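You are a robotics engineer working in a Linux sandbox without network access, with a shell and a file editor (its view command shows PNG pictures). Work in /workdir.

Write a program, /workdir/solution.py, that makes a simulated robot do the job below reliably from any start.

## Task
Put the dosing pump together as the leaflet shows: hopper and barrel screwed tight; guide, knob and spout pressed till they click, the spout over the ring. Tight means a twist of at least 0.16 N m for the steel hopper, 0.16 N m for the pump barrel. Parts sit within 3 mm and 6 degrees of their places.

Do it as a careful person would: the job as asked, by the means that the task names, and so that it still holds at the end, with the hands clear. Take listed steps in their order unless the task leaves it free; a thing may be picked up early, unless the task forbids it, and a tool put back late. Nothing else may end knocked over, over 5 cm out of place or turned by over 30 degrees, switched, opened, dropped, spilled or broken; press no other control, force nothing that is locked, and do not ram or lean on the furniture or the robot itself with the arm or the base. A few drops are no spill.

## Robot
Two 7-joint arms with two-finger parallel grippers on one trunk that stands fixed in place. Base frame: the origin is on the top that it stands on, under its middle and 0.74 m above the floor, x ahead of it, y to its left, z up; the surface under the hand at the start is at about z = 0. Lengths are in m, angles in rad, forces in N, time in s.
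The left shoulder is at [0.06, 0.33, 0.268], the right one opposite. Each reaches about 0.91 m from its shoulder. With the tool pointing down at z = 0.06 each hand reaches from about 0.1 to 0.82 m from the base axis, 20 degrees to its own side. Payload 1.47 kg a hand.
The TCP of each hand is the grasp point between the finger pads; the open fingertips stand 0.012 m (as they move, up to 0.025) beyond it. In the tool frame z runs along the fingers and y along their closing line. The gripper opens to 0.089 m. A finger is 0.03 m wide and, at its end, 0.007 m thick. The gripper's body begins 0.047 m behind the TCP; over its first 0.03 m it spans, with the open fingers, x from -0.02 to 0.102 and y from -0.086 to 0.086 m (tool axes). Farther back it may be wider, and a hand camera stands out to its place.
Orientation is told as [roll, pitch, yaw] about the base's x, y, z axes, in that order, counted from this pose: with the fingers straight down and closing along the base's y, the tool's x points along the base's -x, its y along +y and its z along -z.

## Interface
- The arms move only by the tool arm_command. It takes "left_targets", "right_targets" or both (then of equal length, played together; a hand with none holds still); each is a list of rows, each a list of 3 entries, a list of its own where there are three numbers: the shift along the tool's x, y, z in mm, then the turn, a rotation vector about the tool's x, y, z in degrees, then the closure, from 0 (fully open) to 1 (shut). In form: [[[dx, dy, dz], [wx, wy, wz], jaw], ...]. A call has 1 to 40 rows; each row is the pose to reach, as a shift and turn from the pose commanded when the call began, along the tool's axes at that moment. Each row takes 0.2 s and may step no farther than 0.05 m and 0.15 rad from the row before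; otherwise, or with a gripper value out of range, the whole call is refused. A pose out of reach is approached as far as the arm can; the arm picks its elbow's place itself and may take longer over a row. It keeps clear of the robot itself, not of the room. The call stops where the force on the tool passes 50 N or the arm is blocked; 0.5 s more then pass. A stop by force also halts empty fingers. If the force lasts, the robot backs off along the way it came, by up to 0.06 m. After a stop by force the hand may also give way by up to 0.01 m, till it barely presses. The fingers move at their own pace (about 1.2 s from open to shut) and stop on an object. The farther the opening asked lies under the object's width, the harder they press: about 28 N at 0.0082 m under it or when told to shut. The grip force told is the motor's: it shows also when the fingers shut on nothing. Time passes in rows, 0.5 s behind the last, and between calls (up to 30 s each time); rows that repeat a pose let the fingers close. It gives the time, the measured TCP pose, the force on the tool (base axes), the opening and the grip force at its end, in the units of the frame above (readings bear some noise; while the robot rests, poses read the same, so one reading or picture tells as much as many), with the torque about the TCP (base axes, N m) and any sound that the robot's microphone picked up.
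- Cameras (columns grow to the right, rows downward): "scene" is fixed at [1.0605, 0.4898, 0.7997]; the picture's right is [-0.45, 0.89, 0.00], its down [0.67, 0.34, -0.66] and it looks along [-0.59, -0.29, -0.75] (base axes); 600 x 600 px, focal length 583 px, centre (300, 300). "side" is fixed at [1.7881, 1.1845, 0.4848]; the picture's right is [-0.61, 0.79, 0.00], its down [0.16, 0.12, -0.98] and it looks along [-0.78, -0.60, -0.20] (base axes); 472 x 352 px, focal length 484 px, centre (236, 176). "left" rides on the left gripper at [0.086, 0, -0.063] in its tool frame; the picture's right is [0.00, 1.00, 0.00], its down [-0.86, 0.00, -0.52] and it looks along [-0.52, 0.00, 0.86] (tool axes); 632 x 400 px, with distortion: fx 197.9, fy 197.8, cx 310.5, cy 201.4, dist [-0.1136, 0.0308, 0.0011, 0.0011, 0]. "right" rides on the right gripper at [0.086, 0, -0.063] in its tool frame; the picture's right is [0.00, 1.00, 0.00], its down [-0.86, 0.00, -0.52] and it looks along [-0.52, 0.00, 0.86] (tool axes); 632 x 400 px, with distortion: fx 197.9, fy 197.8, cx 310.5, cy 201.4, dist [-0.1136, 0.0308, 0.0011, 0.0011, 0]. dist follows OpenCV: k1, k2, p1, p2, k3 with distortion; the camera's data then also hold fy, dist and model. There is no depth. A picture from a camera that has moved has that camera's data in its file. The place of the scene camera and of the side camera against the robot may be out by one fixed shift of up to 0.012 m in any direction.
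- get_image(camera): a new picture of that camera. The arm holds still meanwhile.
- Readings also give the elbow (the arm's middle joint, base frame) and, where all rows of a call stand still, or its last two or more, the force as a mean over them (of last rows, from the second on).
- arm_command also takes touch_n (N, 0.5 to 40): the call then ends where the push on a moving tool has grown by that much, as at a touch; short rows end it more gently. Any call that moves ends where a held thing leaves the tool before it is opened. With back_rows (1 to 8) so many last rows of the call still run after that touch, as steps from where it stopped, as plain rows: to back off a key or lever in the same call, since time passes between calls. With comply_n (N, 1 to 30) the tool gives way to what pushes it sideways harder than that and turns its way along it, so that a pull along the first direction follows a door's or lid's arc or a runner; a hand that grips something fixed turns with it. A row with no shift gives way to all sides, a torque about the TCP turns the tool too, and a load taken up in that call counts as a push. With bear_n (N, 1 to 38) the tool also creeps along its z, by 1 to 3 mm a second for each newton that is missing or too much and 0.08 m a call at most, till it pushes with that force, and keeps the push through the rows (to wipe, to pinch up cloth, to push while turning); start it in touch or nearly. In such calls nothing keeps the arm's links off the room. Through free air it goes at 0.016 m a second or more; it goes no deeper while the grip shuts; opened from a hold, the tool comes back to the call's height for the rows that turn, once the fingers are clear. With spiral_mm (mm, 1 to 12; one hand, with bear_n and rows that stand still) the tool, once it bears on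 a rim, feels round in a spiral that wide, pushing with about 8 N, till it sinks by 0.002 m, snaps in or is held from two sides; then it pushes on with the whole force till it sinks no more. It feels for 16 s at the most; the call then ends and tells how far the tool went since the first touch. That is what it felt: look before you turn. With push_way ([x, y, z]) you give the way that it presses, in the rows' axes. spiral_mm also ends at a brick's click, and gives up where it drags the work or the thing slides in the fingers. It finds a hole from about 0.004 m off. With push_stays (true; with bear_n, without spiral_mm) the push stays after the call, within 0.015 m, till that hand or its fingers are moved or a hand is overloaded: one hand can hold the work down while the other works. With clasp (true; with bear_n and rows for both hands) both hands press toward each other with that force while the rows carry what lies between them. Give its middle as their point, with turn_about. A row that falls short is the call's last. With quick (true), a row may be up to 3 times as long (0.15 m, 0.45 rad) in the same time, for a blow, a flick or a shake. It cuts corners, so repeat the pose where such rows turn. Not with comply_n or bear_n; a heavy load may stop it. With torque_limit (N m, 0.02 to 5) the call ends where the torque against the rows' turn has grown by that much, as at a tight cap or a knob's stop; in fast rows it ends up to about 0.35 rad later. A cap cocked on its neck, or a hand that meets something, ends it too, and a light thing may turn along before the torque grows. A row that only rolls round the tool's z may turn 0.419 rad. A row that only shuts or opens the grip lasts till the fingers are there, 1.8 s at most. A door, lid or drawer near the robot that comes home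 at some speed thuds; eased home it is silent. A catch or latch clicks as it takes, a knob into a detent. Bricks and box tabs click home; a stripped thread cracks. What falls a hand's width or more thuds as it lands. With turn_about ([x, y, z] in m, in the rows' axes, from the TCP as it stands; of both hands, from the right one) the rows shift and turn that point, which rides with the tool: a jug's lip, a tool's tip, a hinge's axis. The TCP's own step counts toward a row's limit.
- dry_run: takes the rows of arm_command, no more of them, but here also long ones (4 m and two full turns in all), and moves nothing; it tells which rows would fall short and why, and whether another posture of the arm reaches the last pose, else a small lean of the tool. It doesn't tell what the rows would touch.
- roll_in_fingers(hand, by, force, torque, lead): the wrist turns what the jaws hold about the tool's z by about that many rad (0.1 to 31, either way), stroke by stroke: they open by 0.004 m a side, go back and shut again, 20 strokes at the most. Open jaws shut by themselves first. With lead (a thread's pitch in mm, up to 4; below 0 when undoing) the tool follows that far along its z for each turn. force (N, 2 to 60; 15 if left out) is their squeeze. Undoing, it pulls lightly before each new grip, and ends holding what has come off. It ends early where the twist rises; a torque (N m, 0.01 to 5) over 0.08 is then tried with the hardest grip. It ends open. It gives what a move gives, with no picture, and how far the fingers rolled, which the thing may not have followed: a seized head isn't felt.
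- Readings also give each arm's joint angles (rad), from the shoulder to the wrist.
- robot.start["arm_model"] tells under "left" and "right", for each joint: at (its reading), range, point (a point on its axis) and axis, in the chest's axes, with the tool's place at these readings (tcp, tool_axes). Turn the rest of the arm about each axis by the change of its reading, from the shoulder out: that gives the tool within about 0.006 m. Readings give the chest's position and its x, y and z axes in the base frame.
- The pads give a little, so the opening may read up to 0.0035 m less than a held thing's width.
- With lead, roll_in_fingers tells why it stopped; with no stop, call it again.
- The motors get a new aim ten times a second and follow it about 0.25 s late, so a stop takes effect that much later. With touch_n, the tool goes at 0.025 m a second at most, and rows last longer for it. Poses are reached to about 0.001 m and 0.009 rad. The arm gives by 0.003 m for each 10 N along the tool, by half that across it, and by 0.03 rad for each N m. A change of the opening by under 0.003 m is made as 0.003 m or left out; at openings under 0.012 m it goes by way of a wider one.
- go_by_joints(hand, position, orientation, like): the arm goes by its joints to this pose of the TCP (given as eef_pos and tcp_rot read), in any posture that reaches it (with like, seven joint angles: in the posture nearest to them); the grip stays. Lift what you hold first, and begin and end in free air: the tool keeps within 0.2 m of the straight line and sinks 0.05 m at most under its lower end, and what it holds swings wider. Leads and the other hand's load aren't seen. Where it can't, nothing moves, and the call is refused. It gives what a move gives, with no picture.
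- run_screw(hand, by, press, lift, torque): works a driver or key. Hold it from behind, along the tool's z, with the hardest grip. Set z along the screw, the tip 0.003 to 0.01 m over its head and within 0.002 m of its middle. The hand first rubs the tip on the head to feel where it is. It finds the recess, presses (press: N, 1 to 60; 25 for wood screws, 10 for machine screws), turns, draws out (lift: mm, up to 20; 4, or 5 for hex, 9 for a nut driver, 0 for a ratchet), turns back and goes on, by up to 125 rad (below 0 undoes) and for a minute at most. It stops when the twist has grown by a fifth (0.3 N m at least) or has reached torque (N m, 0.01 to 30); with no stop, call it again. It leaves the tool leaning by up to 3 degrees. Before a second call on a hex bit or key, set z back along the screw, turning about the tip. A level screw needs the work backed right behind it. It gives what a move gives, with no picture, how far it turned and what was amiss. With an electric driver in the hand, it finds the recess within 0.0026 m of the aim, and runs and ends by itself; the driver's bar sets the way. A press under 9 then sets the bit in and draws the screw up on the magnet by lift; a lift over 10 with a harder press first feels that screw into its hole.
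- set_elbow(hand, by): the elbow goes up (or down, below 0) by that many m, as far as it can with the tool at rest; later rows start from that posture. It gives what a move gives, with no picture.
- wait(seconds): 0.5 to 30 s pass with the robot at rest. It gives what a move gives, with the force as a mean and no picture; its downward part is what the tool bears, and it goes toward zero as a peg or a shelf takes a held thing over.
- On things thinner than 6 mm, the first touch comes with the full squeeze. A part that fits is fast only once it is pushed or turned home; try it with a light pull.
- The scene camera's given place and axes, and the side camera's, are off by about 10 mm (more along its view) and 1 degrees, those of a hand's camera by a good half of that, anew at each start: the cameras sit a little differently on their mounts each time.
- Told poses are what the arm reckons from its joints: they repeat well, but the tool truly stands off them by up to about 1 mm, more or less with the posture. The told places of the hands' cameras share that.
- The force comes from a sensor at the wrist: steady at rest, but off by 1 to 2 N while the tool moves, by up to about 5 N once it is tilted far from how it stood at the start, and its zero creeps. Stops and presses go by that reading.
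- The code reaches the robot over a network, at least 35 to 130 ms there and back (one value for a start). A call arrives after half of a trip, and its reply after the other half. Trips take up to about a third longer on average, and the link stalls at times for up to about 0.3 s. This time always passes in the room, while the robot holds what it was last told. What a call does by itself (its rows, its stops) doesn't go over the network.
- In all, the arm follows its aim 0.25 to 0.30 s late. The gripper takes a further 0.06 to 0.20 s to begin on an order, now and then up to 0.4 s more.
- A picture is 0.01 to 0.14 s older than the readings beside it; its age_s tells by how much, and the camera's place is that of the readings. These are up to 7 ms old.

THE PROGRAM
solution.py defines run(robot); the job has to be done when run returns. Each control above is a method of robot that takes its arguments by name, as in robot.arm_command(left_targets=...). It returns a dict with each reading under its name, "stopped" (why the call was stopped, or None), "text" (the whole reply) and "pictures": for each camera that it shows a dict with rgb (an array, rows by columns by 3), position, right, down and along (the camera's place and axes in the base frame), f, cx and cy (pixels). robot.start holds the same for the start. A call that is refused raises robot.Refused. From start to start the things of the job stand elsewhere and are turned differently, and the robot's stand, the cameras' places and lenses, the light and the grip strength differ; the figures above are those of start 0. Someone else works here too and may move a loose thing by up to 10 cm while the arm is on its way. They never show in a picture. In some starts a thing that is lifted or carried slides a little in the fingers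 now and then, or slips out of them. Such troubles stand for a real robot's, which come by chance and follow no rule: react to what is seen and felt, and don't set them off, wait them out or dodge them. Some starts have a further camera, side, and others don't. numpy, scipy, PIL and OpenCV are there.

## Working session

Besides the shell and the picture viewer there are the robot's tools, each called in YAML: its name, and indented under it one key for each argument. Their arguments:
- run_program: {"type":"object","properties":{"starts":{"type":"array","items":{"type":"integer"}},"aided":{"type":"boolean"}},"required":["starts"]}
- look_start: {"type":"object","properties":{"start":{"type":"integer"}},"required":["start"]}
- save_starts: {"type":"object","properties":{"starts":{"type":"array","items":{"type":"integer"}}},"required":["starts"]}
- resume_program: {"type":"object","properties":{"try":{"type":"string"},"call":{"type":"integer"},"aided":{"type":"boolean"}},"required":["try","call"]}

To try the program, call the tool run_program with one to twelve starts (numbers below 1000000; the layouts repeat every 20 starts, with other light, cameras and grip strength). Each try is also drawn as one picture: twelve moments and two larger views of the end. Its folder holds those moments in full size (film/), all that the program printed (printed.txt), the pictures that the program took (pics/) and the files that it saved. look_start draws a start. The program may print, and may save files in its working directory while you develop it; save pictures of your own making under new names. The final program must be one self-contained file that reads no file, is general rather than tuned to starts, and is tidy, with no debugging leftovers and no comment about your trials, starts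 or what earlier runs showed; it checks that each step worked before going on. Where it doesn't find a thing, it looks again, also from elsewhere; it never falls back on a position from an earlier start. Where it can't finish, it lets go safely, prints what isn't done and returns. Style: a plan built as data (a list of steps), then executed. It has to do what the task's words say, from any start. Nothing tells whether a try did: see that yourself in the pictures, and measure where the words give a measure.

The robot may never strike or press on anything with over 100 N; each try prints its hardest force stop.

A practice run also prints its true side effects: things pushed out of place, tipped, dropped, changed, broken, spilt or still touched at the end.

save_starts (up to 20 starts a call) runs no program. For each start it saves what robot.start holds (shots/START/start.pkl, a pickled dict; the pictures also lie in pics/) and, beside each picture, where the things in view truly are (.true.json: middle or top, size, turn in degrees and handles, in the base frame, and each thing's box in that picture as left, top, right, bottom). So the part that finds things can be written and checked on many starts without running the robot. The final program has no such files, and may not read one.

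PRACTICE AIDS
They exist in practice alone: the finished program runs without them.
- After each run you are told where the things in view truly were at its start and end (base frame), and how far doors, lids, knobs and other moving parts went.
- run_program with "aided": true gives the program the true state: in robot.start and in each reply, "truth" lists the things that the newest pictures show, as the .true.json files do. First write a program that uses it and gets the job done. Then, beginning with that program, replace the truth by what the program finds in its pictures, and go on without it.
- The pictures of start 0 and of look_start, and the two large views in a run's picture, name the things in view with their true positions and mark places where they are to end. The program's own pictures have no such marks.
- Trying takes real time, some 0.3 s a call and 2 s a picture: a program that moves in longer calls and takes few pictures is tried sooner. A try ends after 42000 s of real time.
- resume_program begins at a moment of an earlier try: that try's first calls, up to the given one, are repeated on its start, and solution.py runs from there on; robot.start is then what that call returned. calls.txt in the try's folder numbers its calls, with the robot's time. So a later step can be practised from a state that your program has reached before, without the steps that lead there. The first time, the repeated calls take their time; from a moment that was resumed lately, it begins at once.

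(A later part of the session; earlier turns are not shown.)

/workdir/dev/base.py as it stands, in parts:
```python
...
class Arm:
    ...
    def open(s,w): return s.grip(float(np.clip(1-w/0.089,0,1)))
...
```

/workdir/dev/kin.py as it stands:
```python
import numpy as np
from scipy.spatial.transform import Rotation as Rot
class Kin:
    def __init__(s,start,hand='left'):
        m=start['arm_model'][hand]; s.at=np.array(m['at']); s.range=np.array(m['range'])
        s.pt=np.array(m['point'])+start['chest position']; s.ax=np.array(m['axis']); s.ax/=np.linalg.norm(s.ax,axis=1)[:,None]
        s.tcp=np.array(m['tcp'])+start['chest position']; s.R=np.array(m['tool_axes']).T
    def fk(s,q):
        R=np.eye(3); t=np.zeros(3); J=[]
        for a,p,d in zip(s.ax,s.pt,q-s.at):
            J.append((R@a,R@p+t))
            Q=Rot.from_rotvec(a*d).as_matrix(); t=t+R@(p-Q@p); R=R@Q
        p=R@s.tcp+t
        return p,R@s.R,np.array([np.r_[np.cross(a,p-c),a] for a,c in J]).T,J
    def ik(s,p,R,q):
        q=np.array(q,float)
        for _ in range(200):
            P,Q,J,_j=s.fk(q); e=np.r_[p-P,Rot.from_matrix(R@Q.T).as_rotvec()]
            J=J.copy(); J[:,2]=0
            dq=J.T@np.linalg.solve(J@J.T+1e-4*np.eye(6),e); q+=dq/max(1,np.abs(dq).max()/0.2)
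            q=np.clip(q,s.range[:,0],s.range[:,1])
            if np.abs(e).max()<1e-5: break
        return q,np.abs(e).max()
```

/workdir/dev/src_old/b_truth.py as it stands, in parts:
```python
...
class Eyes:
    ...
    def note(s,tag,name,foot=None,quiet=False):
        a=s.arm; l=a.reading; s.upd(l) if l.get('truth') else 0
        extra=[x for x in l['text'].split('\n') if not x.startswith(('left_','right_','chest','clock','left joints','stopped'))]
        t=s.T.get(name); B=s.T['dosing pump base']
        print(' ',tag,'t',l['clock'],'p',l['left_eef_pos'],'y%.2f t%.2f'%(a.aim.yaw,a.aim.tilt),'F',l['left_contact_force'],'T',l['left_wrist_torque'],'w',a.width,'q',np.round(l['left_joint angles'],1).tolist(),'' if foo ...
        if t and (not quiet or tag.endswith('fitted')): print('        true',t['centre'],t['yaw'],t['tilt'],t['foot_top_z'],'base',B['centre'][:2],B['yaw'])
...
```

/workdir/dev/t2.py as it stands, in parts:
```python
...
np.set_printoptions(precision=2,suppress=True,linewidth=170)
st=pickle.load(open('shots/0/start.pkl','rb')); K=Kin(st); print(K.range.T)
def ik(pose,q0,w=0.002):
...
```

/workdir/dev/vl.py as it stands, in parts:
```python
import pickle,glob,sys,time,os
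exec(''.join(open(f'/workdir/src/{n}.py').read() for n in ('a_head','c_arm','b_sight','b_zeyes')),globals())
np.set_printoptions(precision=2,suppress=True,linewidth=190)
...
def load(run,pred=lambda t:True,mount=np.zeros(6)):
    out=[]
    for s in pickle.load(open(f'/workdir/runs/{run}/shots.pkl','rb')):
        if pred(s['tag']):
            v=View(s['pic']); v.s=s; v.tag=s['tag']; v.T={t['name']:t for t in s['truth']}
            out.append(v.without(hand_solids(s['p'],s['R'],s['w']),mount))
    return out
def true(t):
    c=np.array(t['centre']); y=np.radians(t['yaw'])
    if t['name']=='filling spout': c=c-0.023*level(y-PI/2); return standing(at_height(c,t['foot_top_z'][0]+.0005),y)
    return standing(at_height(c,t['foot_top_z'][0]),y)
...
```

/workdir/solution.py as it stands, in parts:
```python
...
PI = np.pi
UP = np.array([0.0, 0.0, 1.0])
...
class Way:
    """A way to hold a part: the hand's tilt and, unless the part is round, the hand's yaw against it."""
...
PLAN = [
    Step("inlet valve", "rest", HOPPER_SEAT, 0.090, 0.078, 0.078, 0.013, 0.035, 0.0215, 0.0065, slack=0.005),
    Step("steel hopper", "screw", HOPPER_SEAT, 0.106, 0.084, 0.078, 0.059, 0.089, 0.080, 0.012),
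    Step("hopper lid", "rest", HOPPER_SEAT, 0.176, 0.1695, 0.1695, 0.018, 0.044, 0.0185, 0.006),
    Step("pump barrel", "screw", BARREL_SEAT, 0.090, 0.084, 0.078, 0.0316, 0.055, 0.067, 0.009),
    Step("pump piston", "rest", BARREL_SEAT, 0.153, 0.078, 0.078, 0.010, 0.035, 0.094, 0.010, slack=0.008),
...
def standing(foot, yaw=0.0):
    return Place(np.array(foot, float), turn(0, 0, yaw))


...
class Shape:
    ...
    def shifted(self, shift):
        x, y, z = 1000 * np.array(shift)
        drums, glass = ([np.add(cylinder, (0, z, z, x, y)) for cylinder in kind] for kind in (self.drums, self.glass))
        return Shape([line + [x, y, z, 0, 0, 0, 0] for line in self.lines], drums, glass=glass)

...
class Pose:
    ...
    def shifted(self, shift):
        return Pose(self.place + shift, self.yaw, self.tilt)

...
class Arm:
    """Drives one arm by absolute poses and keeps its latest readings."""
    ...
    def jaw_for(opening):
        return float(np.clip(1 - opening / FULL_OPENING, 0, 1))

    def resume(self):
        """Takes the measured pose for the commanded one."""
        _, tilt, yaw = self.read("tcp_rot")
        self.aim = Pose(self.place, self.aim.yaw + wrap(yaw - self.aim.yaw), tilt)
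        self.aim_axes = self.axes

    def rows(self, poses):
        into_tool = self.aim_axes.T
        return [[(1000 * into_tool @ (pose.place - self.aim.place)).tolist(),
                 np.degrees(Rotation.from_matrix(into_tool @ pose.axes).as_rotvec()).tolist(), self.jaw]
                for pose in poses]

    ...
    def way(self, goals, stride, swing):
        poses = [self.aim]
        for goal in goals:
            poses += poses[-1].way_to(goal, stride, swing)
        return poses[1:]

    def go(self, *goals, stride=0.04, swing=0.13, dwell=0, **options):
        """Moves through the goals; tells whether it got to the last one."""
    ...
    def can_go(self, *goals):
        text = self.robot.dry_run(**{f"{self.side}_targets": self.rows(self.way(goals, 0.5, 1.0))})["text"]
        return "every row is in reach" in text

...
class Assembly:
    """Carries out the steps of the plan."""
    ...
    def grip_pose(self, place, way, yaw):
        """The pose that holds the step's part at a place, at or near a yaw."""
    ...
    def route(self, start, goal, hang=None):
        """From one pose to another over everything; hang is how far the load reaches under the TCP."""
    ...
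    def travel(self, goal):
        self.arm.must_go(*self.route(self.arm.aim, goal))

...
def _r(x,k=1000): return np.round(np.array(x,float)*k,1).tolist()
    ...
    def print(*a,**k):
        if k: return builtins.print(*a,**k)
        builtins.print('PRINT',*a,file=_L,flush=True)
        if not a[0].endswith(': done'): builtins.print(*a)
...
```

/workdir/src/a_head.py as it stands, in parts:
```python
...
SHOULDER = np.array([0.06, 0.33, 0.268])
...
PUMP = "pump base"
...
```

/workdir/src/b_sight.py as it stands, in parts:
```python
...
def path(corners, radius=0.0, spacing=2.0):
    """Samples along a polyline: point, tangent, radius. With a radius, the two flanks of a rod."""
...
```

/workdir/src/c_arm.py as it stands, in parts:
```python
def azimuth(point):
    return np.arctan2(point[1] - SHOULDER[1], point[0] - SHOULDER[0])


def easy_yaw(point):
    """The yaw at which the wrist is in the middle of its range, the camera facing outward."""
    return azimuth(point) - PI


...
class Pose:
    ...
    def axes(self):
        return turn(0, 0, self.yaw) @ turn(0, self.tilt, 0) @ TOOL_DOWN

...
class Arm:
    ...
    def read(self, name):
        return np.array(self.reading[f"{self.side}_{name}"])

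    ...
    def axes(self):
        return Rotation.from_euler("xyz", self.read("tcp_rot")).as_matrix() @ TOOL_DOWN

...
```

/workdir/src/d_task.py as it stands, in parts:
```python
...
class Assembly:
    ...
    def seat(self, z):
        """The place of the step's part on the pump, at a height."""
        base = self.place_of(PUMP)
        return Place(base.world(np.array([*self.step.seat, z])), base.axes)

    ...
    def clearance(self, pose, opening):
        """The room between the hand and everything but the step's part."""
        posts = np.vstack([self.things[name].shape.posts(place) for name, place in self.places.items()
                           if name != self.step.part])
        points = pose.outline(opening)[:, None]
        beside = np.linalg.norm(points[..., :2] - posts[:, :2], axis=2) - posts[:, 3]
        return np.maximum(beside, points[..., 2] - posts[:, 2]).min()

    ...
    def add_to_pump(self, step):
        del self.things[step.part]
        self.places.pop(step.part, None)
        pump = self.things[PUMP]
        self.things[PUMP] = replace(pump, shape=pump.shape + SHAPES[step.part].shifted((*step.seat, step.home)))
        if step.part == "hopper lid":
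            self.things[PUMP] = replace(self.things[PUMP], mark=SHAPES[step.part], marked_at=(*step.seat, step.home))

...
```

```bash
cd /workdir; grep -vE "torque=|follow|stopped" runs/017_start0/log.txt | cut -c1-190 | sed -E 's/rot \[[^]]*\] //' | awk 'NR<125'
```

```text
#1 attempt inlet valve
#1 survey 
     FIND [753.7, 335.2, 4.0] y0.0 share 0.61
     FIND [815.3, 208.1, 4.0] y0.0 share 0.72
     FIND [831.6, 312.0, 4.0] y0.0 share 0.59
     FIND [244.6, 170.4, 4.0] y-0.0 share 0.59
     FIND [324.9, 170.6, 4.0] y0.0 share 0.68
     FIND [326.8, 235.6, 4.0] y0.0 share 0.83
     FIND [327.0, 302.5, 4.0] y-0.0 share 0.75
     FIND [250.1, 275.3, 24.5] y179.3 share 0.68
     FIND [516.6, 175.7, 0.0] y13.4 share 0.64
  mount [-2.7, -2.4, -2.9, -3.0, 5.2, -3.3]
    grip Way(tilt=0.0, facing=None) swivel 0.00
    spot inlet valve pic 10 moved 0.3 TRUE [754.0, 334.0] y174.0 t0 z[4.0, 32.0]
    spot inlet valve pic 11 moved 0.2 TRUE [754.0, 334.0] y174.0 t0 z[4.0, 32.0]
#24 grip 
   #27 t69 touch_=6 p [753.1, 334.4, 44.2] F [0.3, 0.0, 0.2] Tz 0.00 w34.9   
#29 carry 
     FIND [489.0, 105.4, 0.0] y-166.3 share 0.26
    spot pump base pic 12 moved 0.4 TRUE [517.0, 175.0] y13.0 t0 z[0.0, 90.0]
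    spot pump base pic 13 moved 0.4 TRUE [517.0, 175.0] y13.0 t0 z[0.0, 90.0]
#39 lower 
   #40 t86 touch_=3 p [450.5, 180.5, 118.7] F [0.0, 0.2, 0.5] Tz 0.00 w12.7 foot [451.4, 180.2, 78.4] w 1 (left hand): the force on the too 
    DOWN inlet valve [451.4, 180.2, 78.4] seat [451.3, 180.4, 78.0] TRUE [451.0, 180.0] y153.0 t0 z[78.0, 106.0]
#42 inspect 
    spot pump base pic 14 moved 0.3 TRUE [517.0, 175.0] y13.0 t0 z[0.0, 90.0]
     rise 0.1 share 0.37 TRUE [451.0, 180.0] y153.0 t0 z[78.0, 106.0]
PRINT inlet valve: done
#44 attempt steel hopper
    grip Way(tilt=0.25, facing=None) swivel 0.00
    spot steel hopper pic 15 moved 0.6 TRUE [816.0, 207.0] y174.0 t0 z[4.0, 102.0]
    spot steel hopper pic 16 moved 0.1 TRUE [816.0, 207.0] y174.0 t0 z[4.0, 102.0]
#49 grip 
   #52 t100 touch_=6 p [813.6, 208.3, 92.9] F [-0.5, 0.5, 0.4] Tz -0.02 w88.3   
#54 carry 
     rise -1.5 share 0.50 TRUE [395.0, 202.0] y162.0 t0 z[213.0, 311.0]
    spot pump base pic 17 moved 0.6 TRUE [517.0, 175.0] y13.0 t0 z[0.0, 90.0]
     rise -0.1 share 0.53 TRUE [451.0, 180.0] y162.0 t0 z[118.0, 216.0]
    spot pump base pic 18 moved 0.5 TRUE [517.0, 175.0] y13.0 t0 z[0.0, 90.0]
#62 lower 
   #63 t116 touch_=3 p [449.4, 181.4, 173.2] F [0.1, 0.4, -1.8] Tz 0.00 w58.8 foot [451.5, 181.0, 84.3] w 1 (left hand): the force on the too 
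    DOWN steel hopper [451.5, 181.0, 84.3] seat [451.7, 181.0, 84.0] TRUE [452.0, 180.0] y163.0 t0 z[84.0, 182.0]
#65 screw 
#65 inspect 
    spot pump base pic 19 moved 0.5 TRUE [517.0, 175.0] y13.0 t0 z[0.0, 90.0]
     rise 0.4 share 0.75 TRUE [452.0, 180.0] y163.0 t0 z[84.0, 182.0]
   #72 t127 touch_=6 p [451.9, 181.1, 172.3] F [0.1, -0.1, 0.2] Tz 0.00 w70.4   
    tighten True 0.26
#112 inspect 
    spot pump base pic 20 moved 0.1 TRUE [516.0, 175.0] y13.0 t0 z[0.0, 90.0]
     rise 0.0 share 0.63 TRUE [452.0, 180.0] y170.0 t0 z[78.0, 176.0]
PRINT steel hopper: done
#114 attempt hopper lid
    grip Way(tilt=0.25, facing=None) swivel 0.00
    spot hopper lid pic 21 moved 0.2 TRUE [832.0, 311.0] y174.0 t0 z[4.0, 32.0]
    spot hopper lid pic 22 moved 0.1 TRUE [832.0, 311.0] y174.0 t0 z[4.0, 32.0]
#119 grip 
   #123 t233 touch_=6 p [826.7, 311.5, 43.7] F [-0.5, 0.1, 0.7] Tz -0.02 w44.4   
#125 carry 
     rise -0.2 share 0.53 TRUE [397.0, 201.0] y154.0 t0 z[216.0, 245.0]
    spot pump base pic 23 moved 0.8 TRUE [516.0, 175.0] y13.0 t0 z[0.0, 90.0]
     rise -0.3 share 0.58 TRUE [452.0, 179.0] y154.0 t0 z[190.0, 218.0]
    spot pump base pic 24 moved 0.3 TRUE [516.0, 175.0] y13.0 t0 z[0.0, 90.0]
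#134 lower 
   #135 t249 touch_=3 p [446.7, 182.4, 209.3] F [-0.6, 0.3, 1.0] Tz -0.01 w18.1 foot [451.4, 180.7, 169.4] w 1 (left hand): the force on the too 
    DOWN hopper lid [451.4, 180.7, 169.4] seat [451.4, 180.7, 169.5] TRUE [451.0, 180.0] y154.0 t0 z[169.0, 198.0]
#137 inspect 
    spot pump base pic 25 moved 0.8 TRUE [516.0, 175.0] y13.0 t0 z[0.0, 90.0]
     rise -0.2 share 0.60 TRUE [451.0, 180.0] y154.0 t0 z[169.0, 197.0]
PRINT hopper lid: done
#139 attempt pump barrel
    grip Way(tilt=0.0, facing=None) swivel 0.00
    spot pump barrel pic 26 moved 0.8 TRUE [245.0, 170.0] y180.0 t0 z[4.0, 79.0]
    spot pump barrel pic 27 moved 0.2 TRUE [245.0, 170.0] y180.0 t0 z[4.0, 79.0]
#144 grip 
   #147 t262 touch_=6 p [245.4, 170.0, 87.1] F [0.1, -0.1, 0.3] Tz 0.00 w54.5   
#149 carry 
     rise 0.5 share 0.51 TRUE [461.0, 183.0] y-126.0 t0 z[214.0, 289.0]
    spot pump base pic 28 moved 0.9 TRUE [516.0, 175.0] y13.0 t0 z[0.0, 90.0]
     rise 0.4 share 0.48 TRUE [519.0, 196.0] y-126.0 t0 z[101.0, 176.0]
    spot pump base pic 29 moved 0.1 TRUE [516.0, 175.0] y13.0 t0 z[0.0, 90.0]
#155 lower 
   #156 t275 touch_=3 p [519.9, 197.1, 167.1] F [-0.4, 0.0, 0.5] Tz 0.00 w31.2 foot [519.8, 196.9, 84.2] w 1 (left hand): the force on the too 
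    DOWN pump barrel [519.8, 196.9, 84.2] seat [519.5, 197.2, 84.0] TRUE [520.0, 196.0] y-126.0 t0 z[84.0, 159.0]
#158 screw 
#158 inspect 
    spot pump base pic 30 moved 0.5 TRUE [516.0, 175.0] y13.0 t0 z[0.0, 90.0]
     rise -0.1 share 0.44 TRUE [520.0, 196.0] y-126.0 t0 z[84.0, 159.0]
   #164 t284 touch_=6 p [519.1, 197.4, 166.5] F [0.0, 0.1, 0.1] Tz 0.00 w42.8   
    tighten True 0.25
#211 inspect 
    spot pump base pic 31 moved 0.3 TRUE [516.0, 175.0] y13.0 t0 z[0.0, 90.0]
     rise -0.4 share 0.44 TRUE [520.0, 196.0] y-116.0 t0 z[78.0, 153.0]
PRINT pump barrel: done
#213 attempt pump piston
    grip Way(tilt=0.0, facing=None) swivel 0.00
    spot pump piston pic 32 moved 0.2 TRUE [325.0, 170.0] y180.0 t0 z[4.0, 108.0]
    spot pump piston pic 33 moved 0.1 TRUE [325.0, 170.0] y180.0 t0 z[4.0, 108.0]
#218 grip 
   #223 t398 touch_=6 p [325.0, 170.8, 113.1] F [0.3, -0.2, 0.2] Tz 0.00 w35.1   
#225 carry 
    spot pump base pic 34 moved 0.7 TRUE [516.0, 175.0] y13.0 t0 z[0.0, 90.0]
    spot pump base pic 35 moved 0.4 TRUE [516.0, 175.0] y13.0 t0 z[0.0, 90.0]
#233 lower 
   #234 t415 touch_=3 p [519.4, 197.2, 186.9] F [0.3, -0.3, 0.8] Tz 0.00 w9.9 foot [519.2, 197.1, 77.9] w 3 (left hand): the force on the too 
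    DOWN pump piston [519.2, 197.1, 77.9] seat [519.6, 197.3, 78.0] TRUE [519.0, 197.0] y-136.0 t0 z[78.0, 182.0]
#236 inspect 
    spot pump base pic 36 moved 0.5 TRUE [516.0, 175.0] y13.0 t0 z[0.0, 90.0]
     rise -0.2 share 0.55 TRUE [519.0, 196.0] y-135.0 t0 z[78.0, 182.0]
PRINT pump piston: done
#238 attempt rod guide
    grip Way(tilt=0.0, facing=None) swivel -0.80
    spot rod guide pic 37 moved 0.4 TRUE [327.0, 235.0] y180.0 t0 z[4.0, 19.0]
    spot rod guide pic 38 moved 0.2 TRUE [327.0, 235.0] y180.0 t0 z[4.0, 19.0]
#243 grip 
   #245 t429 touch_=6 p [326.1, 234.5, 29.5] F [0.3, 0.1, 0.3] Tz 0.00 w59.6   
#247 carry 
     rise 0.4 share 0.72 TRUE [460.0, 182.0] y-101.0 t1 z[215.0, 230.0]
    spot pump base pic 39 moved 0.6 TRUE [516.0, 175.0] y13.0 t0 z[0.0, 90.0]
     rise 0.4 share 0.65 TRUE [519.0, 196.0] y-101.0 t1 z[194.0, 209.0]
    spot pump base pic 40 moved 0.2 TRUE [516.0, 175.0] y13.0 t0 z[0.0, 90.0]
#256 lower 
   #257 t446 touch_=3 p [519.7, 196.7, 171.3] F [0.3, -0.1, 1.2] Tz 0.00 w38.8 foot [519.5, 196.8, 145.7] w 2 (left hand): the force on the too 
    DOWN rod guide [519.5, 196.8, 145.7] seat [519.5, 196.9, 146.0] TRUE [519.0, 196.0] y-101.0 t0 z[146.0, 161.0]
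```

```bash
cd /workdir && sed -n '/attempt filling/,$p' runs/017_start6/log.txt | cut -c1-230 | head -24; tail -1 runs/017_start6/log.txt
```

```text
#315 attempt filling spout
    grip Way(tilt=0.8, facing=-1.5707963267948966) swivel -1.13
     follow 1 [244.3, 255.5, 24.5] y-171.0 share 0.46
    spot filling spout pic 52 moved 1.9 TRUE [241.0, 278.0] y-172.0 t1 z[24.0, 80.0]
     follow 1 [244.5, 255.7, 24.5] y-171.6 share 0.56
     follow 2 [244.4, 255.6, 24.5] y-171.4 share 0.52
    spot filling spout pic 53 moved 0.6 TRUE [241.0, 278.0] y-172.0 t1 z[24.0, 80.0]
#321 grip 
   #323 t510 touch_=6 p [241.0, 273.2, 107.5] rot [0.0, 0.8, 1.7] F [-0.4, 0.2, -0.6] Tz 0.03 w29.9   ["left hand out of reach, approached as far as the arm can: row 1 (row 1: the arm would meet the robot's body; s"]
PRINT filling spout: the fingers did not get hold of it
#323 recover 
#325 attempt filling spout
    grip Way(tilt=0.8, facing=-1.5707963267948966) swivel -1.12
     follow 1 [244.4, 254.9, 24.5] y-171.1 share 0.48
    spot filling spout pic 54 moved 1.2 TRUE [241.0, 278.0] y-172.0 t1 z[24.0, 80.0]
     follow 1 [244.4, 255.8, 24.5] y-171.4 share 0.48
     follow 2 [244.3, 255.4, 24.5] y-171.5 share 0.47
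    spot filling spout pic 55 moved 1.0 TRUE [241.0, 278.0] y-172.0 t1 z[24.0, 80.0]
#331 grip 
   #337 t523 touch_=6 p [241.5, 273.0, 104.0] rot [0.0, 0.8, 1.7] F [-0.3, 0.1, -1.0] Tz 0.02 w29.9   ["left hand out of reach, approached as far as the arm can: row 1 (row 1: the arm would meet the robot's body; s"]
PRINT filling spout: the fingers did not get hold of it
#337 recover 
#339 attempt filling spout
    grip Way(tilt=0.8, facing=-1.5707963267948966) swivel -1.12
end calls 376 t 559.6 cpu 45
```

```bash
cd /workdir && ls runs/017_start6 runs/017_start6/film | head -30; sed -n '316,330p' runs/017_start6/calls.txt | cut -c1-420; ls -l --time-style=full-iso runs/017_start6/log.txt runs/017_start0/log.txt runs/017_start6/pics | cut -c30- | head -5; sed -n '/attempt piston knob/,$p' runs/017_start0/log.txt | grep -v follow| cut -c1-210 | tail -28
```

```text
runs/017_start6:
calls.txt
film
film.png
log.txt
pics
printed.txt
solution.py

runs/017_start6/film:
00_0s.png
01_25s.png
02_71s.png
03_93s.png
04_118s.png
05_155s.png
06_188s.png
07_235s.png
08_296s.png
09_372s.png
10_462s.png
11_560s.png
316 503.2 s dry_run
317 503.2 s dry_run
318 506.9 s arm_command
319 507.0 s get_image
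320 508.1 s arm_command
321 508.2 s get_image
322 509.4 s arm_command
323 510.4 s arm_command
324 511.4 s arm_command
325 512.6 s arm_command
326 512.7 s dry_run
327 512.7 s dry_run
328 515.5 s arm_command
329 515.6 s get_image
330 516.8 s arm_command
7 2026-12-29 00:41:22.584077779 +0000 runs/017_start0/log.txt
5 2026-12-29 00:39:56.217445431 +0000 runs/017_start6/log.txt



   #315 t522 bear_n=38 comply=2 p [519.8, 195.9, 222.2] rot [-0.0, 0.0, -2.9] F [-0.2, 0.3, 36.7] Tz -0.01 w0.0   ['heard: snap']
   #316 t523 touch_=2 p [520.3, 195.7, 222.7] rot [-0.0, 0.0, -2.9] F [0.2, 0.2, 2.1] Tz -0.01 w0.0  w 2 (left hand): the force on the too 
#318 inspect 
    spot pump base pic 48 moved 0.2 TRUE [516.0, 175.0] y13.0 t0 z[0.0, 90.0]
     rise -0.3 share 0.60 TRUE [520.0, 196.0] y-160.0 t0 z[174.0, 198.0]
PRINT piston knob: done
#320 attempt filling spout
    grip Way(tilt=0.62, facing=1.5707963267948966) swivel 1.91
    spot filling spout pic 49 moved 0.5 TRUE [250.0, 298.0] y180.0 t1 z[24.0, 80.0]
    spot filling spout pic 50 moved 0.5 TRUE [250.0, 298.0] y180.0 t1 z[24.0, 80.0]
#326 grip 
   #332 t541 touch_=6 p [249.7, 260.1, 88.8] rot [0.0, 0.6, -1.6] F [0.3, -1.2, 1.5] Tz 0.01 w29.5   
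#334 carry 
    spot pump base pic 51 moved 0.2 TRUE [516.0, 175.0] y13.0 t0 z[0.0, 90.0]
    spot pump base pic 52 moved 0.5 TRUE [516.0, 175.0] y13.0 t0 z[0.0, 90.0]
#345 lower 
   #346 t563 touch_=3 p [573.1, 224.7, 128.6] rot [0.0, 0.6, 1.8] F [0.0, 1.3, 0.4] Tz -0.04 w6.4 foot [576.5, 210.3, 64.6] w 1 (left hand): the force on the too 
    DOWN filling spout [576.5, 210.3, 64.6] seat [575.9, 210.9, 65.0] TRUE [582.0, 187.0] y14.0 t2 z[64.0, 120.0]
    spot pump base pic 53 moved 0.3 TRUE [516.0, 175.0] y13.0 t0 z[0.0, 90.0]
#347 press 
   #348 t565 bear_n=10 comply=2 p [573.8, 225.0, 128.1] rot [-0.0, 0.6, 1.8] F [-1.4, 1.9, 8.8] Tz -0.06 w6.4 foot [577.7, 209.8, 64.3]  
   #349 t567 bear_n=18 comply=2 p [574.5, 224.5, 127.2] rot [-0.0, 0.6, 1.8] F [-2.0, 2.0, 17.4] Tz -0.07 w6.4 foot [579.0, 208.9, 63.5]  
   #350 t569 bear_n=25 comply=2 p [572.4, 225.9, 123.0] rot [-0.0, 0.6, 1.8] F [-3.2, 2.5, 21.0] Tz -0.04 w6.4 foot [577.0, 209.9, 59.5]  ['heard: snap']
   #351 t570 touch_=2 p [572.3, 225.9, 123.1] rot [-0.0, 0.6, 1.8] F [3.6, -0.2, -1.2] Tz 0.04 w6.4 foot [576.8, 210.2, 59.5] w 2 (left hand): the force on the too 
    spot pump base pic 54 moved 0.2 TRUE [516.0, 175.0] y13.0 t0 z[0.0, 90.0]
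PRINT filling spout: done
#354 withdraw 
end calls 355 t 574.9 cpu 48
```

```bash
cd /workdir && cp solution.py /tmp/full.py && cat >> solution.py <<'E'

def run(robot):
    arm=Arm(robot,'left',robot.start); out=open('probe.txt','w')
    def P(tag):
        l=arm.reading; print(tag,_r(arm.place),'rot',l['left_tcp_rot'],'q',np.round(l['left_joint angles'],2).tolist(),'el',l['left_elbow'],[x[:330] for x in l['text'].split('\n') if 'reach' in x],file=out,flush=True)
    def D(tag,*g):
        print(' dry',tag,robot.dry_run(left_targets=arm.rows(arm.way(g,.5,1.)))['text'][:330].replace('\n',' | '),file=out,flush=True)
    job=Assembly(arm); job.step=PLAN[-1]; place=standing([.2444,.2556,.0245],np.radians(-171.4)); P('start')
    arm.jaw=arm.jaw_for(.03)
    for tilt in (.8,.95,.62):
        g=job.grip_pose(place,Way(tilt,-PI/2),1.7)
        job.travel(g.shifted(.1*UP)); P('high %.2f'%tilt); D('grip',g)
        arm.go(g.shifted(.05*UP)); P('near'); D('grip',g)
        arm.go(g.shifted(.025*UP)); P('nearer')
        for by in (.05,-.1):
            arm.reading=robot.set_elbow(hand='left',by=by); arm.resume(); P('elbow %.2f'%by); D('grip',g)
E
```

```text
(no output)
```

resume_program:
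  try: "017_start6"
  call: 315

```text
start 6: the program crashed; ended at 517 s after 3 calls; force stops 0; side effects: none; picture: runs/018_start6/film.png
truly, at the start (base frame, m): dosing pump base middle [0.561, 0.224, 0.045], turned -102.0 degrees; inlet valve middle [0.694, 0.313, 0.018], turned -179.0 degrees; pump piston middle [0.334, 0.162, 0.056], turned -172.0 degrees; hopper lid middle [0.774, 0.3, 0.018], turned -179.0 degrees; steel hopper middle [0.771, 0.195, 0.053], turned -179.0 degrees; pump barrel middle [0.254, 0.151, 0.042], turned -172.0 degrees; rod guide middle [0.326, 0.227, 0.012], turned -172.0 degrees; piston knob middle [0.317, 0.293, 0.016], turned -172.0 degrees; filling spout middle [0.241, 0.278, 0.052], turned -172.0 degrees; dosing pump leaflet middle [0.464, -0.112, 0.133], turned -176.0 degrees; washed pump tray middle [0.286, 0.216, 0.02], turned -172.0 degrees
truly, at the end (base frame, m): dosing pump base middle [0.561, 0.224, 0.045], turned -102.0 degrees; inlet valve middle [0.594, 0.279, 0.092], turned 177.0 degrees; pump piston middle [0.579, 0.211, 0.13], turned 117.0 degrees; hopper lid middle [0.594, 0.279, 0.183], turned 179.0 degrees; steel hopper middle [0.594, 0.28, 0.127], turned -164.0 degrees; pump barrel middle [0.579, 0.212, 0.116], turned 139.0 degrees; rod guide middle [0.579, 0.212, 0.152], turned 129.0 degrees; piston knob middle [0.579, 0.211, 0.186], turned 90.0 degrees; filling spout middle [0.241, 0.278, 0.052], turned -172.0 degrees; washed pump tray middle [0.286, 0.216, 0.02], turned -172.0 degrees; dosing pump leaflet middle [0.464, -0.112, 0.133], turned -176.0 degrees
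Traceback (most recent call last):
  File "solution.py", line 1239, in run
    job.travel(g.shifted(.1*UP)); P('high %.2f'%tilt); D('grip',g)
    ~~~~~~~~~~^^^^^^^^^^^^^^^^^^
  File "solution.py", line 883, in travel
    self.arm.must_go(*self.route(self.arm.aim, goal))
    ~~~~~~~~~~~~~~~~^^^^^^^^^^^^^^^^^^^^^^^^^^^^^^^^^
  File "solution.py", line 598, in must_go
    raise Trouble(f"the arm stopped short ({self.reading['stopped'] or 'out of reach'})")
<run_path>.Trouble: the arm stopped short (out of reach)
```

```bash
cd /workdir && cat > dev/lay.py <<'E'
import json,glob,numpy as np
def layout(n):
    T={}
    for f in glob.glob(f'/workdir/shots/{n}/**/*.true.json',recursive=True):
        t=json.load(open(f)); t=t['things'] if isinstance(t,dict) else t
        for x in t: T[x['name']]=x
    return T
if __name__=='__main__':
  for n in range(20):
    if n==9: continue
    T=layout(n); s=T['filling spout']; b=T['dosing pump base']; l=T.get('dosing pump leaflet',{})
    y=np.radians(s['yaw']-90); f=np.array(s['centre'][:2])-.023*np.array([np.cos(y),np.sin(y)])
    by=np.radians(b['yaw']); st=np.array(b['centre'][:2])+np.array([[np.cos(by),-np.sin(by)],[np.sin(by),np.cos(by)]])@[.066,.02]
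    print(n,'spout',f.round(3),'head',(s['yaw']-90)%360,'r %.3f'%np.hypot(*(f-[.06,.33])),'base',b['yaw'],'seat',st.round(3),'leaflet',l.get('centre'),l.get('yaw'))
E
python3 dev/lay.py; cp /tmp/full.py solution.py; cat >> solution.py <<'E'

def run(robot):
    arm=Arm(robot,'left',robot.start); out=open('probe.txt','w')
    def P(tag):
        l=arm.reading; print(tag,_r(arm.place),'rot',l['left_tcp_rot'],'q',np.round(l['left_joint angles'],2).tolist(),'el',np.round(l['left_elbow'],2),[x[60:330] for x in l['text'].split('\n') if 'reach' in x],file=out,flush=True)
    def D(tag,*g):
        t=robot.dry_run(left_targets=arm.rows(arm.way(g,.5,1.)))['text']
        print(' dry',tag,'ok' if 'every row is in' in t else t[:330].replace('\n',' | '),file=out,flush=True)
    job=Assembly(arm); job.step=PLAN[-1]; place=standing([.2444,.2556,.0245],np.radians(-171.4)); P('start')
    arm.jaw=arm.jaw_for(.03)
    for tilt in (.8,.95,1.1):
        g=job.grip_pose(place,Way(tilt,-PI/2),1.7)
        for i,p in enumerate(job.route(arm.aim,g.shifted(.06*UP))[1:]): arm.go(p); P('route %d %.2f %s'%(i,tilt,_r(p.place)))
        D('grip',g)
        arm.go(g.shifted(.025*UP)); P('nearer')
E
```

```text
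0 spout [0.25  0.275] head 90.0 r 0.198 base 13.0 seat [0.577 0.209] leaflet None None
1 spout [0.25  0.275] head 90.0 r 0.198 base -104.0 seat [0.494 0.137] leaflet [0.525, -0.097, 0.133] 171.0
2 spout [0.25  0.275] head 90.0 r 0.198 base 144.0 seat [0.441 0.308] leaflet [0.414, -0.06, 0.133] 174.0
3 spout [0.25  0.275] head 90.0 r 0.198 base 80.0 seat [0.531 0.329] leaflet [0.616, -0.08, 0.133] 170.0
4 spout [0.25  0.275] head 90.0 r 0.198 base 114.0 seat [0.471 0.274] leaflet [0.45, -0.075, 0.133] -172.0
5 spout [0.249 0.258] head 93.0 r 0.202 base -111.0 seat [0.498 0.166] leaflet [0.473, -0.084, 0.133] 178.0
6 spout [0.244 0.255] head 98.0 r 0.199 base -102.0 seat [0.567 0.155] leaflet [0.464, -0.112, 0.133] -176.0
7 spout [0.258 0.274] head 89.0 r 0.205 base 116.0 seat [0.514 0.258] leaflet [0.4, -0.063, 0.133] 173.0
8 spout [0.2   0.275] head 90.0 r 0.150 base 4.0 seat [0.513 0.229] leaflet [0.564, -0.095, 0.133] 175.0
10 spout [0.25  0.256] head 94.0 r 0.204 base 64.0 seat [0.526 0.322] leaflet [0.555, -0.049, 0.133] -177.0
11 spout [0.246 0.262] head 95.0 r 0.198 base -69.0 seat [0.591 0.115] leaflet [0.583, -0.085, 0.133] 176.0
12 spout [0.25  0.275] head 90.0 r 0.198 base -53.0 seat [0.548 0.17 ] leaflet [0.591, -0.095, 0.133] -169.0
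13 spout [0.261 0.27 ] head 93.0 r 0.210 base -22.0 seat [0.595 0.214] leaflet [0.643, -0.037, 0.133] 168.0
14 spout [0.246 0.263] head 95.0 r 0.198 base -59.0 seat [0.568 0.149] leaflet [0.456, -0.073, 0.133] -178.0
15 spout [0.25  0.275] head 90.0 r 0.198 base 55.0 seat [0.516 0.311] leaflet [0.46, -0.045, 0.133] -170.0
16 spout [0.25  0.275] head 90.0 r 0.198 base 86.0 seat [0.541 0.239] leaflet [0.446, -0.068, 0.133] -173.0
17 spout [0.25  0.275] head 90.0 r 0.198 base 87.0 seat [0.511 0.312] leaflet [0.526, -0.082, 0.133] 177.0
18 spout [0.25  0.275] head 90.0 r 0.198 base 91.0 seat [0.459 0.249] leaflet [0.461, -0.098, 0.133] 166.0
19 spout [0.25  0.275] head 90.0 r 0.198 base 67.0 seat [0.544 0.26 ] leaflet [0.541, -0.104, 0.133] 163.0
```

resume_program:
  try: "017_start6"
  call: 315

```text
start 6: the program ran to its end; ended at 529 s after 20 calls; force stops 0; side effects: none; picture: runs/019_start6/film.png
truly, at the start (base frame, m): dosing pump base middle [0.561, 0.224, 0.045], turned -102.0 degrees; inlet valve middle [0.694, 0.313, 0.018], turned -179.0 degrees; pump piston middle [0.334, 0.162, 0.056], turned -172.0 degrees; hopper lid middle [0.774, 0.3, 0.018], turned -179.0 degrees; steel hopper middle [0.771, 0.195, 0.053], turned -179.0 degrees; pump barrel middle [0.254, 0.151, 0.042], turned -172.0 degrees; rod guide middle [0.326, 0.227, 0.012], turned -172.0 degrees; piston knob middle [0.317, 0.293, 0.016], turned -172.0 degrees; filling spout middle [0.241, 0.278, 0.052], turned -172.0 degrees; dosing pump leaflet middle [0.464, -0.112, 0.133], turned -176.0 degrees; washed pump tray middle [0.286, 0.216, 0.02], turned -172.0 degrees
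truly, at the end (base frame, m): dosing pump base middle [0.561, 0.224, 0.045], turned -102.0 degrees; pump piston middle [0.579, 0.211, 0.13], turned 117.0 degrees; hopper lid middle [0.594, 0.279, 0.183], turned 179.0 degrees; steel hopper middle [0.594, 0.28, 0.127], turned -164.0 degrees; pump barrel middle [0.579, 0.212, 0.116], turned 139.0 degrees; rod guide middle [0.579, 0.212, 0.152], turned 129.0 degrees; piston knob middle [0.579, 0.211, 0.186], turned 90.0 degrees; filling spout middle [0.241, 0.278, 0.052], turned -172.0 degrees; washed pump tray middle [0.286, 0.216, 0.02], turned -172.0 degrees; spa pack middle [0.305, 0.105, -0.187], turned -180.0 degrees; dosing pump leaflet middle [0.464, -0.112, 0.133], turned -176.0 degrees
```

```bash
cd /workdir && cat runs/019_start6/probe.txt
```

```text
start [580.6, 212.4, 261.9] rot [0.0, 0.003, 1.349] q [0.25, 0.2, -0.04, 1.7, 0.01, 1.24, -1.58] el [0.17 0.31 0.55] []
route 0 0.80 [580.6, 212.4, 261.9] [580.6, 212.4, 261.8] rot [0.0, 0.003, 1.349] q [0.25, 0.2, -0.04, 1.7, 0.01, 1.24, -1.58] el [0.17 0.31 0.55] []
route 1 0.80 [317.7, 249.4, 240.0] [337.8, 246.3, 241.9] rot [0.0, 0.733, 1.204] q [-1.99, -1.52, 0.98, 2.28, 1.06, 2.7, 3.06] el [0.22 0.08 0.31] ["w 5 (row 5: the arm would meet the robot's body; short by 0.006 m and 0.14 rad)"]
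route 2 0.80 [241.7, 273.1, 150.0] [330.7, 248.1, 234.5] rot [-0.002, 0.745, 1.237] q [-1.98, -1.53, 0.99, 2.33, 1.06, 2.7, 3.06] el [0.22 0.08 0.31] ["w 1 (row 1: the arm would meet the robot's body; short by 0.017 m and 0.07 rad)"]
route 3 0.80 [241.7, 273.1, 147.3] [330.9, 248.2, 234.9] rot [0.0, 0.745, 1.237] q [-1.98, -1.53, 0.99, 2.33, 1.06, 2.7, 3.06] el [0.22 0.08 0.31] ["w 1 (row 1: the arm would meet the robot's body; short by 0.032 m and 0.122 rad)"]
 dry grip left hand would fall short: row 1 (row 1: the arm would meet the robot's body; short by 0.162 m and 0.454 rad; another posture of the arm reaches the last pose)
nearer [330.5, 248.5, 233.9] rot [0.0, 0.745, 1.246] q [-1.98, -1.54, 0.99, 2.34, 1.06, 2.7, 3.07] el [0.22 0.08 0.31] ["w 1 (row 1: the arm would meet the robot's body; short by 0.037 m and 0.122 rad)"]
route 0 0.95 [330.5, 248.5, 240.0] [330.5, 248.4, 233.9] rot [0.0, 0.745, 1.246] q [-1.98, -1.54, 0.99, 2.34, 1.06, 2.7, 3.07] el [0.22 0.08 0.31] ["w 1 (row 1: the arm would meet the robot's body; short by 0.006 m and 0.0 rad)"]
route 1 0.95 [318.6, 252.3, 240.0] [330.5, 248.4, 233.9] rot [0.0, 0.745, 1.246] q [-1.98, -1.54, 0.99, 2.34, 1.06, 2.7, 3.07] el [0.22 0.08 0.31] ["w 1 (row 1: the arm would meet the robot's body; short by 0.003 m and 0.122 rad)"]
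route 2 0.95 [241.4, 275.5, 150.0] [330.5, 248.4, 233.9] rot [0.0, 0.745, 1.246] q [-1.98, -1.54, 0.99, 2.34, 1.06, 2.7, 3.07] el [0.22 0.08 0.31] ["w 1 (row 1: the arm would meet the robot's body; short by 0.031 m and 0.122 rad)"]
route 3 0.95 [241.4, 275.5, 145.7] [330.5, 248.4, 233.9] rot [0.0, 0.745, 1.246] q [-1.98, -1.54, 0.99, 2.34, 1.06, 2.7, 3.07] el [0.22 0.08 0.31] ["w 1 (row 1: the arm would meet the robot's body; short by 0.032 m and 0.122 rad)"]
 dry grip left hand would fall short: row 1 (row 1: the arm would meet the robot's body; short by 0.048 m and 0.14 rad; another posture of the arm reaches the last pose)
nearer [257.2, 271.3, 134.2] rot [-0.003, 0.913, 1.627] q [-1.99, -1.66, 1.23, 2.83, 1.17, 2.67, 3.01] el [0.22 0.08 0.26] ["w 4 (row 4: the arm would meet the robot's body; short by 0.029 m and 0.105 rad)"]
route 0 1.10 [318.8, 253.0, 240.0] [268.8, 267.0, 153.8] rot [-0.002, 0.909, 1.627] q [-1.99, -1.66, 1.16, 2.79, 1.15, 2.7, 3.06] el [0.22 0.08 0.26] ["w 1 (row 1: the arm would meet the robot's body; short by 0.008 m and 0.0 rad)"]
route 1 1.10 [319.3, 254.7, 240.0] [268.7, 266.9, 153.7] rot [-0.002, 0.911, 1.625] q [-1.99, -1.65, 1.16, 2.79, 1.15, 2.7, 3.06] el [0.22 0.08 0.26] ["w 1 (row 1: the arm would meet the robot's body; short by 0.034 m and 0.07 rad)"]
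route 2 1.10 [241.1, 277.4, 150.0] [245.2, 276.2, 150.2] rot [0.005, 1.066, 1.709] q [-2.12, -1.49, 1.28, 2.83, 1.04, 2.64, 2.89] el [0.25 0.11 0.31] ["w 2 (row 2: the arm would meet the robot's body; short by 0.005 m and 0.035 rad)"]
route 3 1.10 [241.1, 277.4, 143.5] [245.3, 276.3, 149.2] rot [0.005, 1.066, 1.709] q [-2.12, -1.49, 1.28, 2.83, 1.05, 2.64, 2.89] el [0.25 0.11 0.31] ["w 1 (row 1: the arm would meet the robot's body; short by 0.005 m and 0.0 rad)"]
 dry grip left hand would fall short: row 1 (row 1: the arm would meet the robot's body; short by 0.066 m and 0.035 rad; another posture of the arm reaches the last pose)
nearer [245.3, 276.3, 149.3] rot [0.005, 1.066, 1.709] q [-2.12, -1.49, 1.28, 2.83, 1.05, 2.64, 2.89] el [0.25 0.11 0.31] ["w 1 (row 1: the arm would meet the robot's body; short by 0.02 m and 0.017 rad)"]
```

```bash
cd /workdir && for r in 016_start13 016_start11 016_start1 016_start6 014_start5; do echo $r; sed -n '/== filling spout/,$p' runs/$r/printed.txt | grep -E "dry|TROUBLE|gripped|fitted|over" | cut -c1-260 | head -5; done; cat > dev/t6.py <<'E'
import sys,pickle
sys.path.insert(0,'dev'); exec(''.join(open(f'/workdir/src/{n}.py').read() for n in ('a_head','b_sight','c_arm','b_zeyes','d_task')))
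from kin import Kin
from lay import layout
np.set_printoptions(precision=2,suppress=True,linewidth=170)
st=pickle.load(open('shots/0/start.pkl','rb')); K=Kin(st)
def ik(pose,q0,w=0.002):
    def r(q):
        P,Q,J,_=K.fk(q); return np.r_[P-pose.place,0.2*Rotation.from_matrix(Q@pose.axes.T).as_rotvec(),w*(q-q0)]
    o=least_squares(r,np.clip(q0,K.range[:,0]+.06,K.range[:,1]-.06),bounds=(K.range[:,0]+.05,K.range[:,1]-.05))
    return o.x,np.linalg.norm(o.fun[:6])
def span(p):
    along = p.axes[:, 2]; t = SHOULDER - (p.place - 0.247 * along); d = t @ along
    return np.hypot(d, np.linalg.norm(t - d * along) - 0.076)
for n in (0,8,13,12,14,11,6,1,5,2):
    T=layout(n); b=T['dosing pump base']; j=Assembly(None)
    for s in PLAN[:-1]: j.add_to_pump(s)
    j.step=PLAN[-1]; j.places[PUMP]=standing([*b['centre'][:2],0],np.radians(b['yaw'])); seat=j.seat(.065); out=[]
    for tilt in (.62,-.62,-.55,-.48):
        p=j.grip_pose(seat,Way(tilt,np.sign(tilt)*PI/2),easy_yaw(seat.foot)); sw=p.yaw-easy_yaw(p.place)
        q,e=ik(p.shifted(.02*UP),np.array([azimuth(p.place)+.6-.6,.6,0,1.2,0,1,sw]))
        out.append('t%.2f sw%.1f span %.3f room %.0f e%.1f q4 %.2f q7 %.1f'%(tilt,sw,span(p),1000*j.clearance(p,.018),1000*e,q[3],q[6]))
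    print(n,b['yaw'],' | '.join(out))
E
python3 dev/t6.py
```

```text
016_start13
  filling spout gripped t 498.8 p [0.2625, 0.2564, 0.0878] y-1.52 t0.62 F [-0.7, 0.6, 0.3] T [-0.09, -0.13, -0.1] w 0.0063 q [-0.3, -0.5, 1.1, 2.8, -0.0, 1.0, 2.3]   
  dry: left hand would fall short: row 6, 7, 8 (row 6: the arm is stretched; short by 0.025 m and 1.745 rad; another posture of the arm reaches the last pose)
TROUBLE the hand cannot get at its seat
016_start11
TROUBLE the hand cannot get at it
016_start1
  filling spout gripped t 530.2 p [0.2489, 0.2606, 0.0883] y-1.57 t0.62 F [-0.8, 0.6, -0.4] T [0.01, -0.05, -0.05] w 0.0065 q [-0.4, -0.9, 1.3, 2.8, 0.4, 1.1, 1.9]   
  dry: left hand would fall short: row 6, 7 (row 6: the arm would meet the robot's body; short by 0.002 m and 0.244 rad; another posture of the arm reaches the last pose)
TROUBLE the hand cannot get at its seat
016_start6
TROUBLE the hand cannot get at it
014_start5
  filling spout gripped t 911.6 p [0.2499, 0.2427, 0.0873] y-1.52 t0.72 F [0.6, 0.5, -1.5] T [0.11, 0.1, 0.06] w 0.0064 q [-0.5, -1.1, 1.5, 2.7, 0.6, 1.3, 1.8]   
  dry: left hand would fall short: row 6, 7 (row 6: the arm would meet the robot's body; short by 0.004 m and 0.698 rad; another posture of the arm reaches the last pose)
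  filling spout over t 918.6 p [0.5067, 0.1656, 0.1534] y-0.38 t0.72 F [0.8, 0.9, -1.9] T [-0.06, 0.2, 0.07] w 0.0064 q [-2.1, -1.2, 1.8, 1.2, 0.8, 2.2, 2.5]   
  filling spout fitted t 994.3 p [0.5426, 0.1664, 0.171] y-0.39 t0.73 F [1.3, 0.8, -1.5] T [-0.05, 0.28, 0.08] w 0.0499 q [-2.4, -1.3, 1.8, 0.8, 0.9, 2.3, 2.6]   
0 13.0 t0.62 sw-1.1 span 0.410 room 5 e0.1 q4 2.12 q7 -1.9 | t-0.62 sw2.0 span 0.409 room 5 e0.1 q4 2.12 q7 1.2 | t-0.55 sw2.0 span 0.413 room 1 e0.1 q4 2.12 q7 1.3 | t-0.48 sw2.0 span 0.417 room -2 e0.1 q4 2.11 q7 1.4
8 4.0 t0.62 sw-1.3 span 0.375 room 5 e0.1 q4 2.25 q7 -2.1 | t-0.62 sw1.8 span 0.373 room 5 e0.1 q4 2.26 q7 1.0 | t-0.55 sw1.8 span 0.374 room 1 e0.1 q4 2.27 q7 1.1 | t-0.48 sw1.8 span 0.375 room -2 e0.1 q4 2.27 q7 1.2
13 -22.0 t0.62 sw-1.8 span 0.527 room 5 e0.0 q4 1.62 q7 -2.1 | t-0.62 sw1.4 span 0.525 room 5 e0.0 q4 1.63 q7 1.0 | t-0.55 sw1.4 span 0.519 room 1 e0.0 q4 1.66 q7 1.0 | t-0.48 sw1.4 span 0.513 room -2 e0.0 q4 1.69 q7 1.1
12 -53.0 t0.62 sw-2.2 span 0.556 room 5 e0.0 q4 1.46 q7 -2.4 | t-0.62 sw0.9 span 0.554 room 5 e0.0 q4 1.48 q7 0.7 | t-0.55 sw0.9 span 0.542 room 1 e0.0 q4 1.55 q7 0.8 | t-0.48 sw0.9 span 0.530 room -2 e0.0 q4 1.61 q7 0.8
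14 -59.0 t0.62 sw-2.3 span 0.591 room 5 e0.0 q4 1.23 q7 -2.4 | t-0.62 sw0.9 span 0.588 room 5 e0.0 q4 1.25 q7 0.7 | t-0.55 sw0.9 span 0.576 room 1 e0.0 q4 1.34 q7 0.7 | t-0.48 sw0.9 span 0.563 room -2 e0.0 q4 1.42 q7 0.8
11 -69.0 t0.62 sw-2.4 span 0.638 room 5 e0.2 q4 0.72 q7 -2.4 | t-0.62 sw0.7 span 0.636 room 5 e0.1 q4 0.76 q7 0.7 | t-0.55 sw0.7 span 0.622 room 1 e0.1 q4 0.95 q7 0.7 | t-0.48 sw0.7 span 0.608 room -2 e0.0 q4 1.09 q7 0.7
6 -102.0 t0.62 sw-3.0 span 0.640 room 5 e0.2 q4 0.67 q7 -3.0 | t-0.62 sw0.1 span 0.638 room 5 e0.2 q4 0.73 q7 0.1 | t-0.55 sw0.1 span 0.620 room 1 e0.1 q4 0.97 q7 0.2 | t-0.48 sw0.1 span 0.602 room -2 e0.0 q4 1.14 q7 0.2
1 -104.0 t0.62 sw-3.0 span 0.579 room 5 e0.0 q4 1.31 q7 -2.9 | t-0.62 sw0.2 span 0.576 room 5 e0.0 q4 1.34 q7 0.2 | t-0.55 sw0.2 span 0.559 room 1 e0.0 q4 1.45 q7 0.2 | t-0.48 sw0.2 span 0.542 room -2 e0.0 q4 1.55 q7 0.2
5 -111.0 t0.62 sw3.1 span 0.574 room 5 e0.1 q4 1.35 q7 3.0 | t-0.62 sw-0.0 span 0.571 room 5 e0.0 q4 1.37 q7 0.1 | t-0.55 sw-0.0 span 0.554 room 1 e0.0 q4 1.48 q7 0.1 | t-0.48 sw-0.0 span 0.536 room -2 e0.0 q4 1.58 q7 0.1
2 144.0 t0.62 sw1.0 span 0.255 room 5 e0.1 q4 2.68 q7 1.9 | t-0.62 sw-2.1 span 0.252 room 5 e0.1 q4 2.69 q7 -1.2 | t-0.55 sw-2.1 span 0.257 room 1 e0.1 q4 2.68 q7 -1.3 | t-0.48 sw-2.1 span 0.262 room -2 e0.1 q4 2.67 q7 -1.4
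```

```bash
cd /workdir && cat > dev/t7.py <<'E'
import re,glob,pickle,sys,numpy as np,collections
sys.path.insert(0,'dev'); from kin import Kin
np.set_printoptions(precision=2,suppress=True,linewidth=170)
K=Kin(pickle.load(open('shots/0/start.pkl','rb')))
R=collections.defaultdict(list); nd=collections.Counter()
for f in sorted(glob.glob('runs/01[3-6]*/printed.txt')):
    for sec in open(f).read().split('== ')[1:]:
        n=sec.split('\n')[0]; nd[n]+=sec.count('dry:')
        for q in re.findall(r' q (\[[^\]]*\])',sec):
            q=np.array(eval(q)); R[n].append([*K.fk(q)[3][3][1],*q])
for n,r in R.items():
    r=np.array(r); print('%-14s'%n,nd[n],'elbow',r[:,:3].min(0),r[:,:3].max(0),'q1,3,5',r[:,[3,5,7]].min(0),r[:,[3,5,7]].max(0))
E
python3 dev/t7.py; grep -rn "go_by_joints" runs/*/solution.py dev/*.py | head -3; grep -h "go_by" runs/00[2-5]*/calls.txt | head -5
```

```text
inlet valve    0 elbow [-0.09  0.26  0.38] [0.34 0.37 0.57] q1,3,5 [-0.3 -0.3 -0.3] [0.4 0.6 0.2]
steel hopper   0 elbow [-0.11  0.25  0.38] [0.33 0.36 0.57] q1,3,5 [-0.3 -0.2 -0.4] [0.4 0.6 0.3]
hopper lid     0 elbow [-0.11  0.3   0.33] [0.35 0.36 0.57] q1,3,5 [-0.1 -0.1 -0.2] [0.2 0.3 0.2]
pump barrel    0 elbow [-0.17  0.28  0.42] [0.2  0.47 0.57] q1,3,5 [-0.7 -0.4 -0.1] [0.9 0.9 0.4]
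pump piston    0 elbow [-0.18  0.29  0.42] [0.19 0.42 0.57] q1,3,5 [-0.6 -0.1 -0.1] [0.5 0.7 0.4]
rod guide      3 elbow [-0.19  0.29  0.42] [0.2  0.4  0.57] q1,3,5 [-0.4 -0.2 -0.2] [0.5 0.5 0.3]
piston knob    0 elbow [-0.19  0.27  0.42] [0.17 0.41 0.57] q1,3,5 [-0.3 -0.5 -0.2] [0.4 0.5 0.3]
filling spout  3 elbow [-0.15  0.11  0.33] [0.31 0.5  0.57] q1,3,5 [-2.4 -1.7 -1.9] [1.8 1.8 0.9]
```

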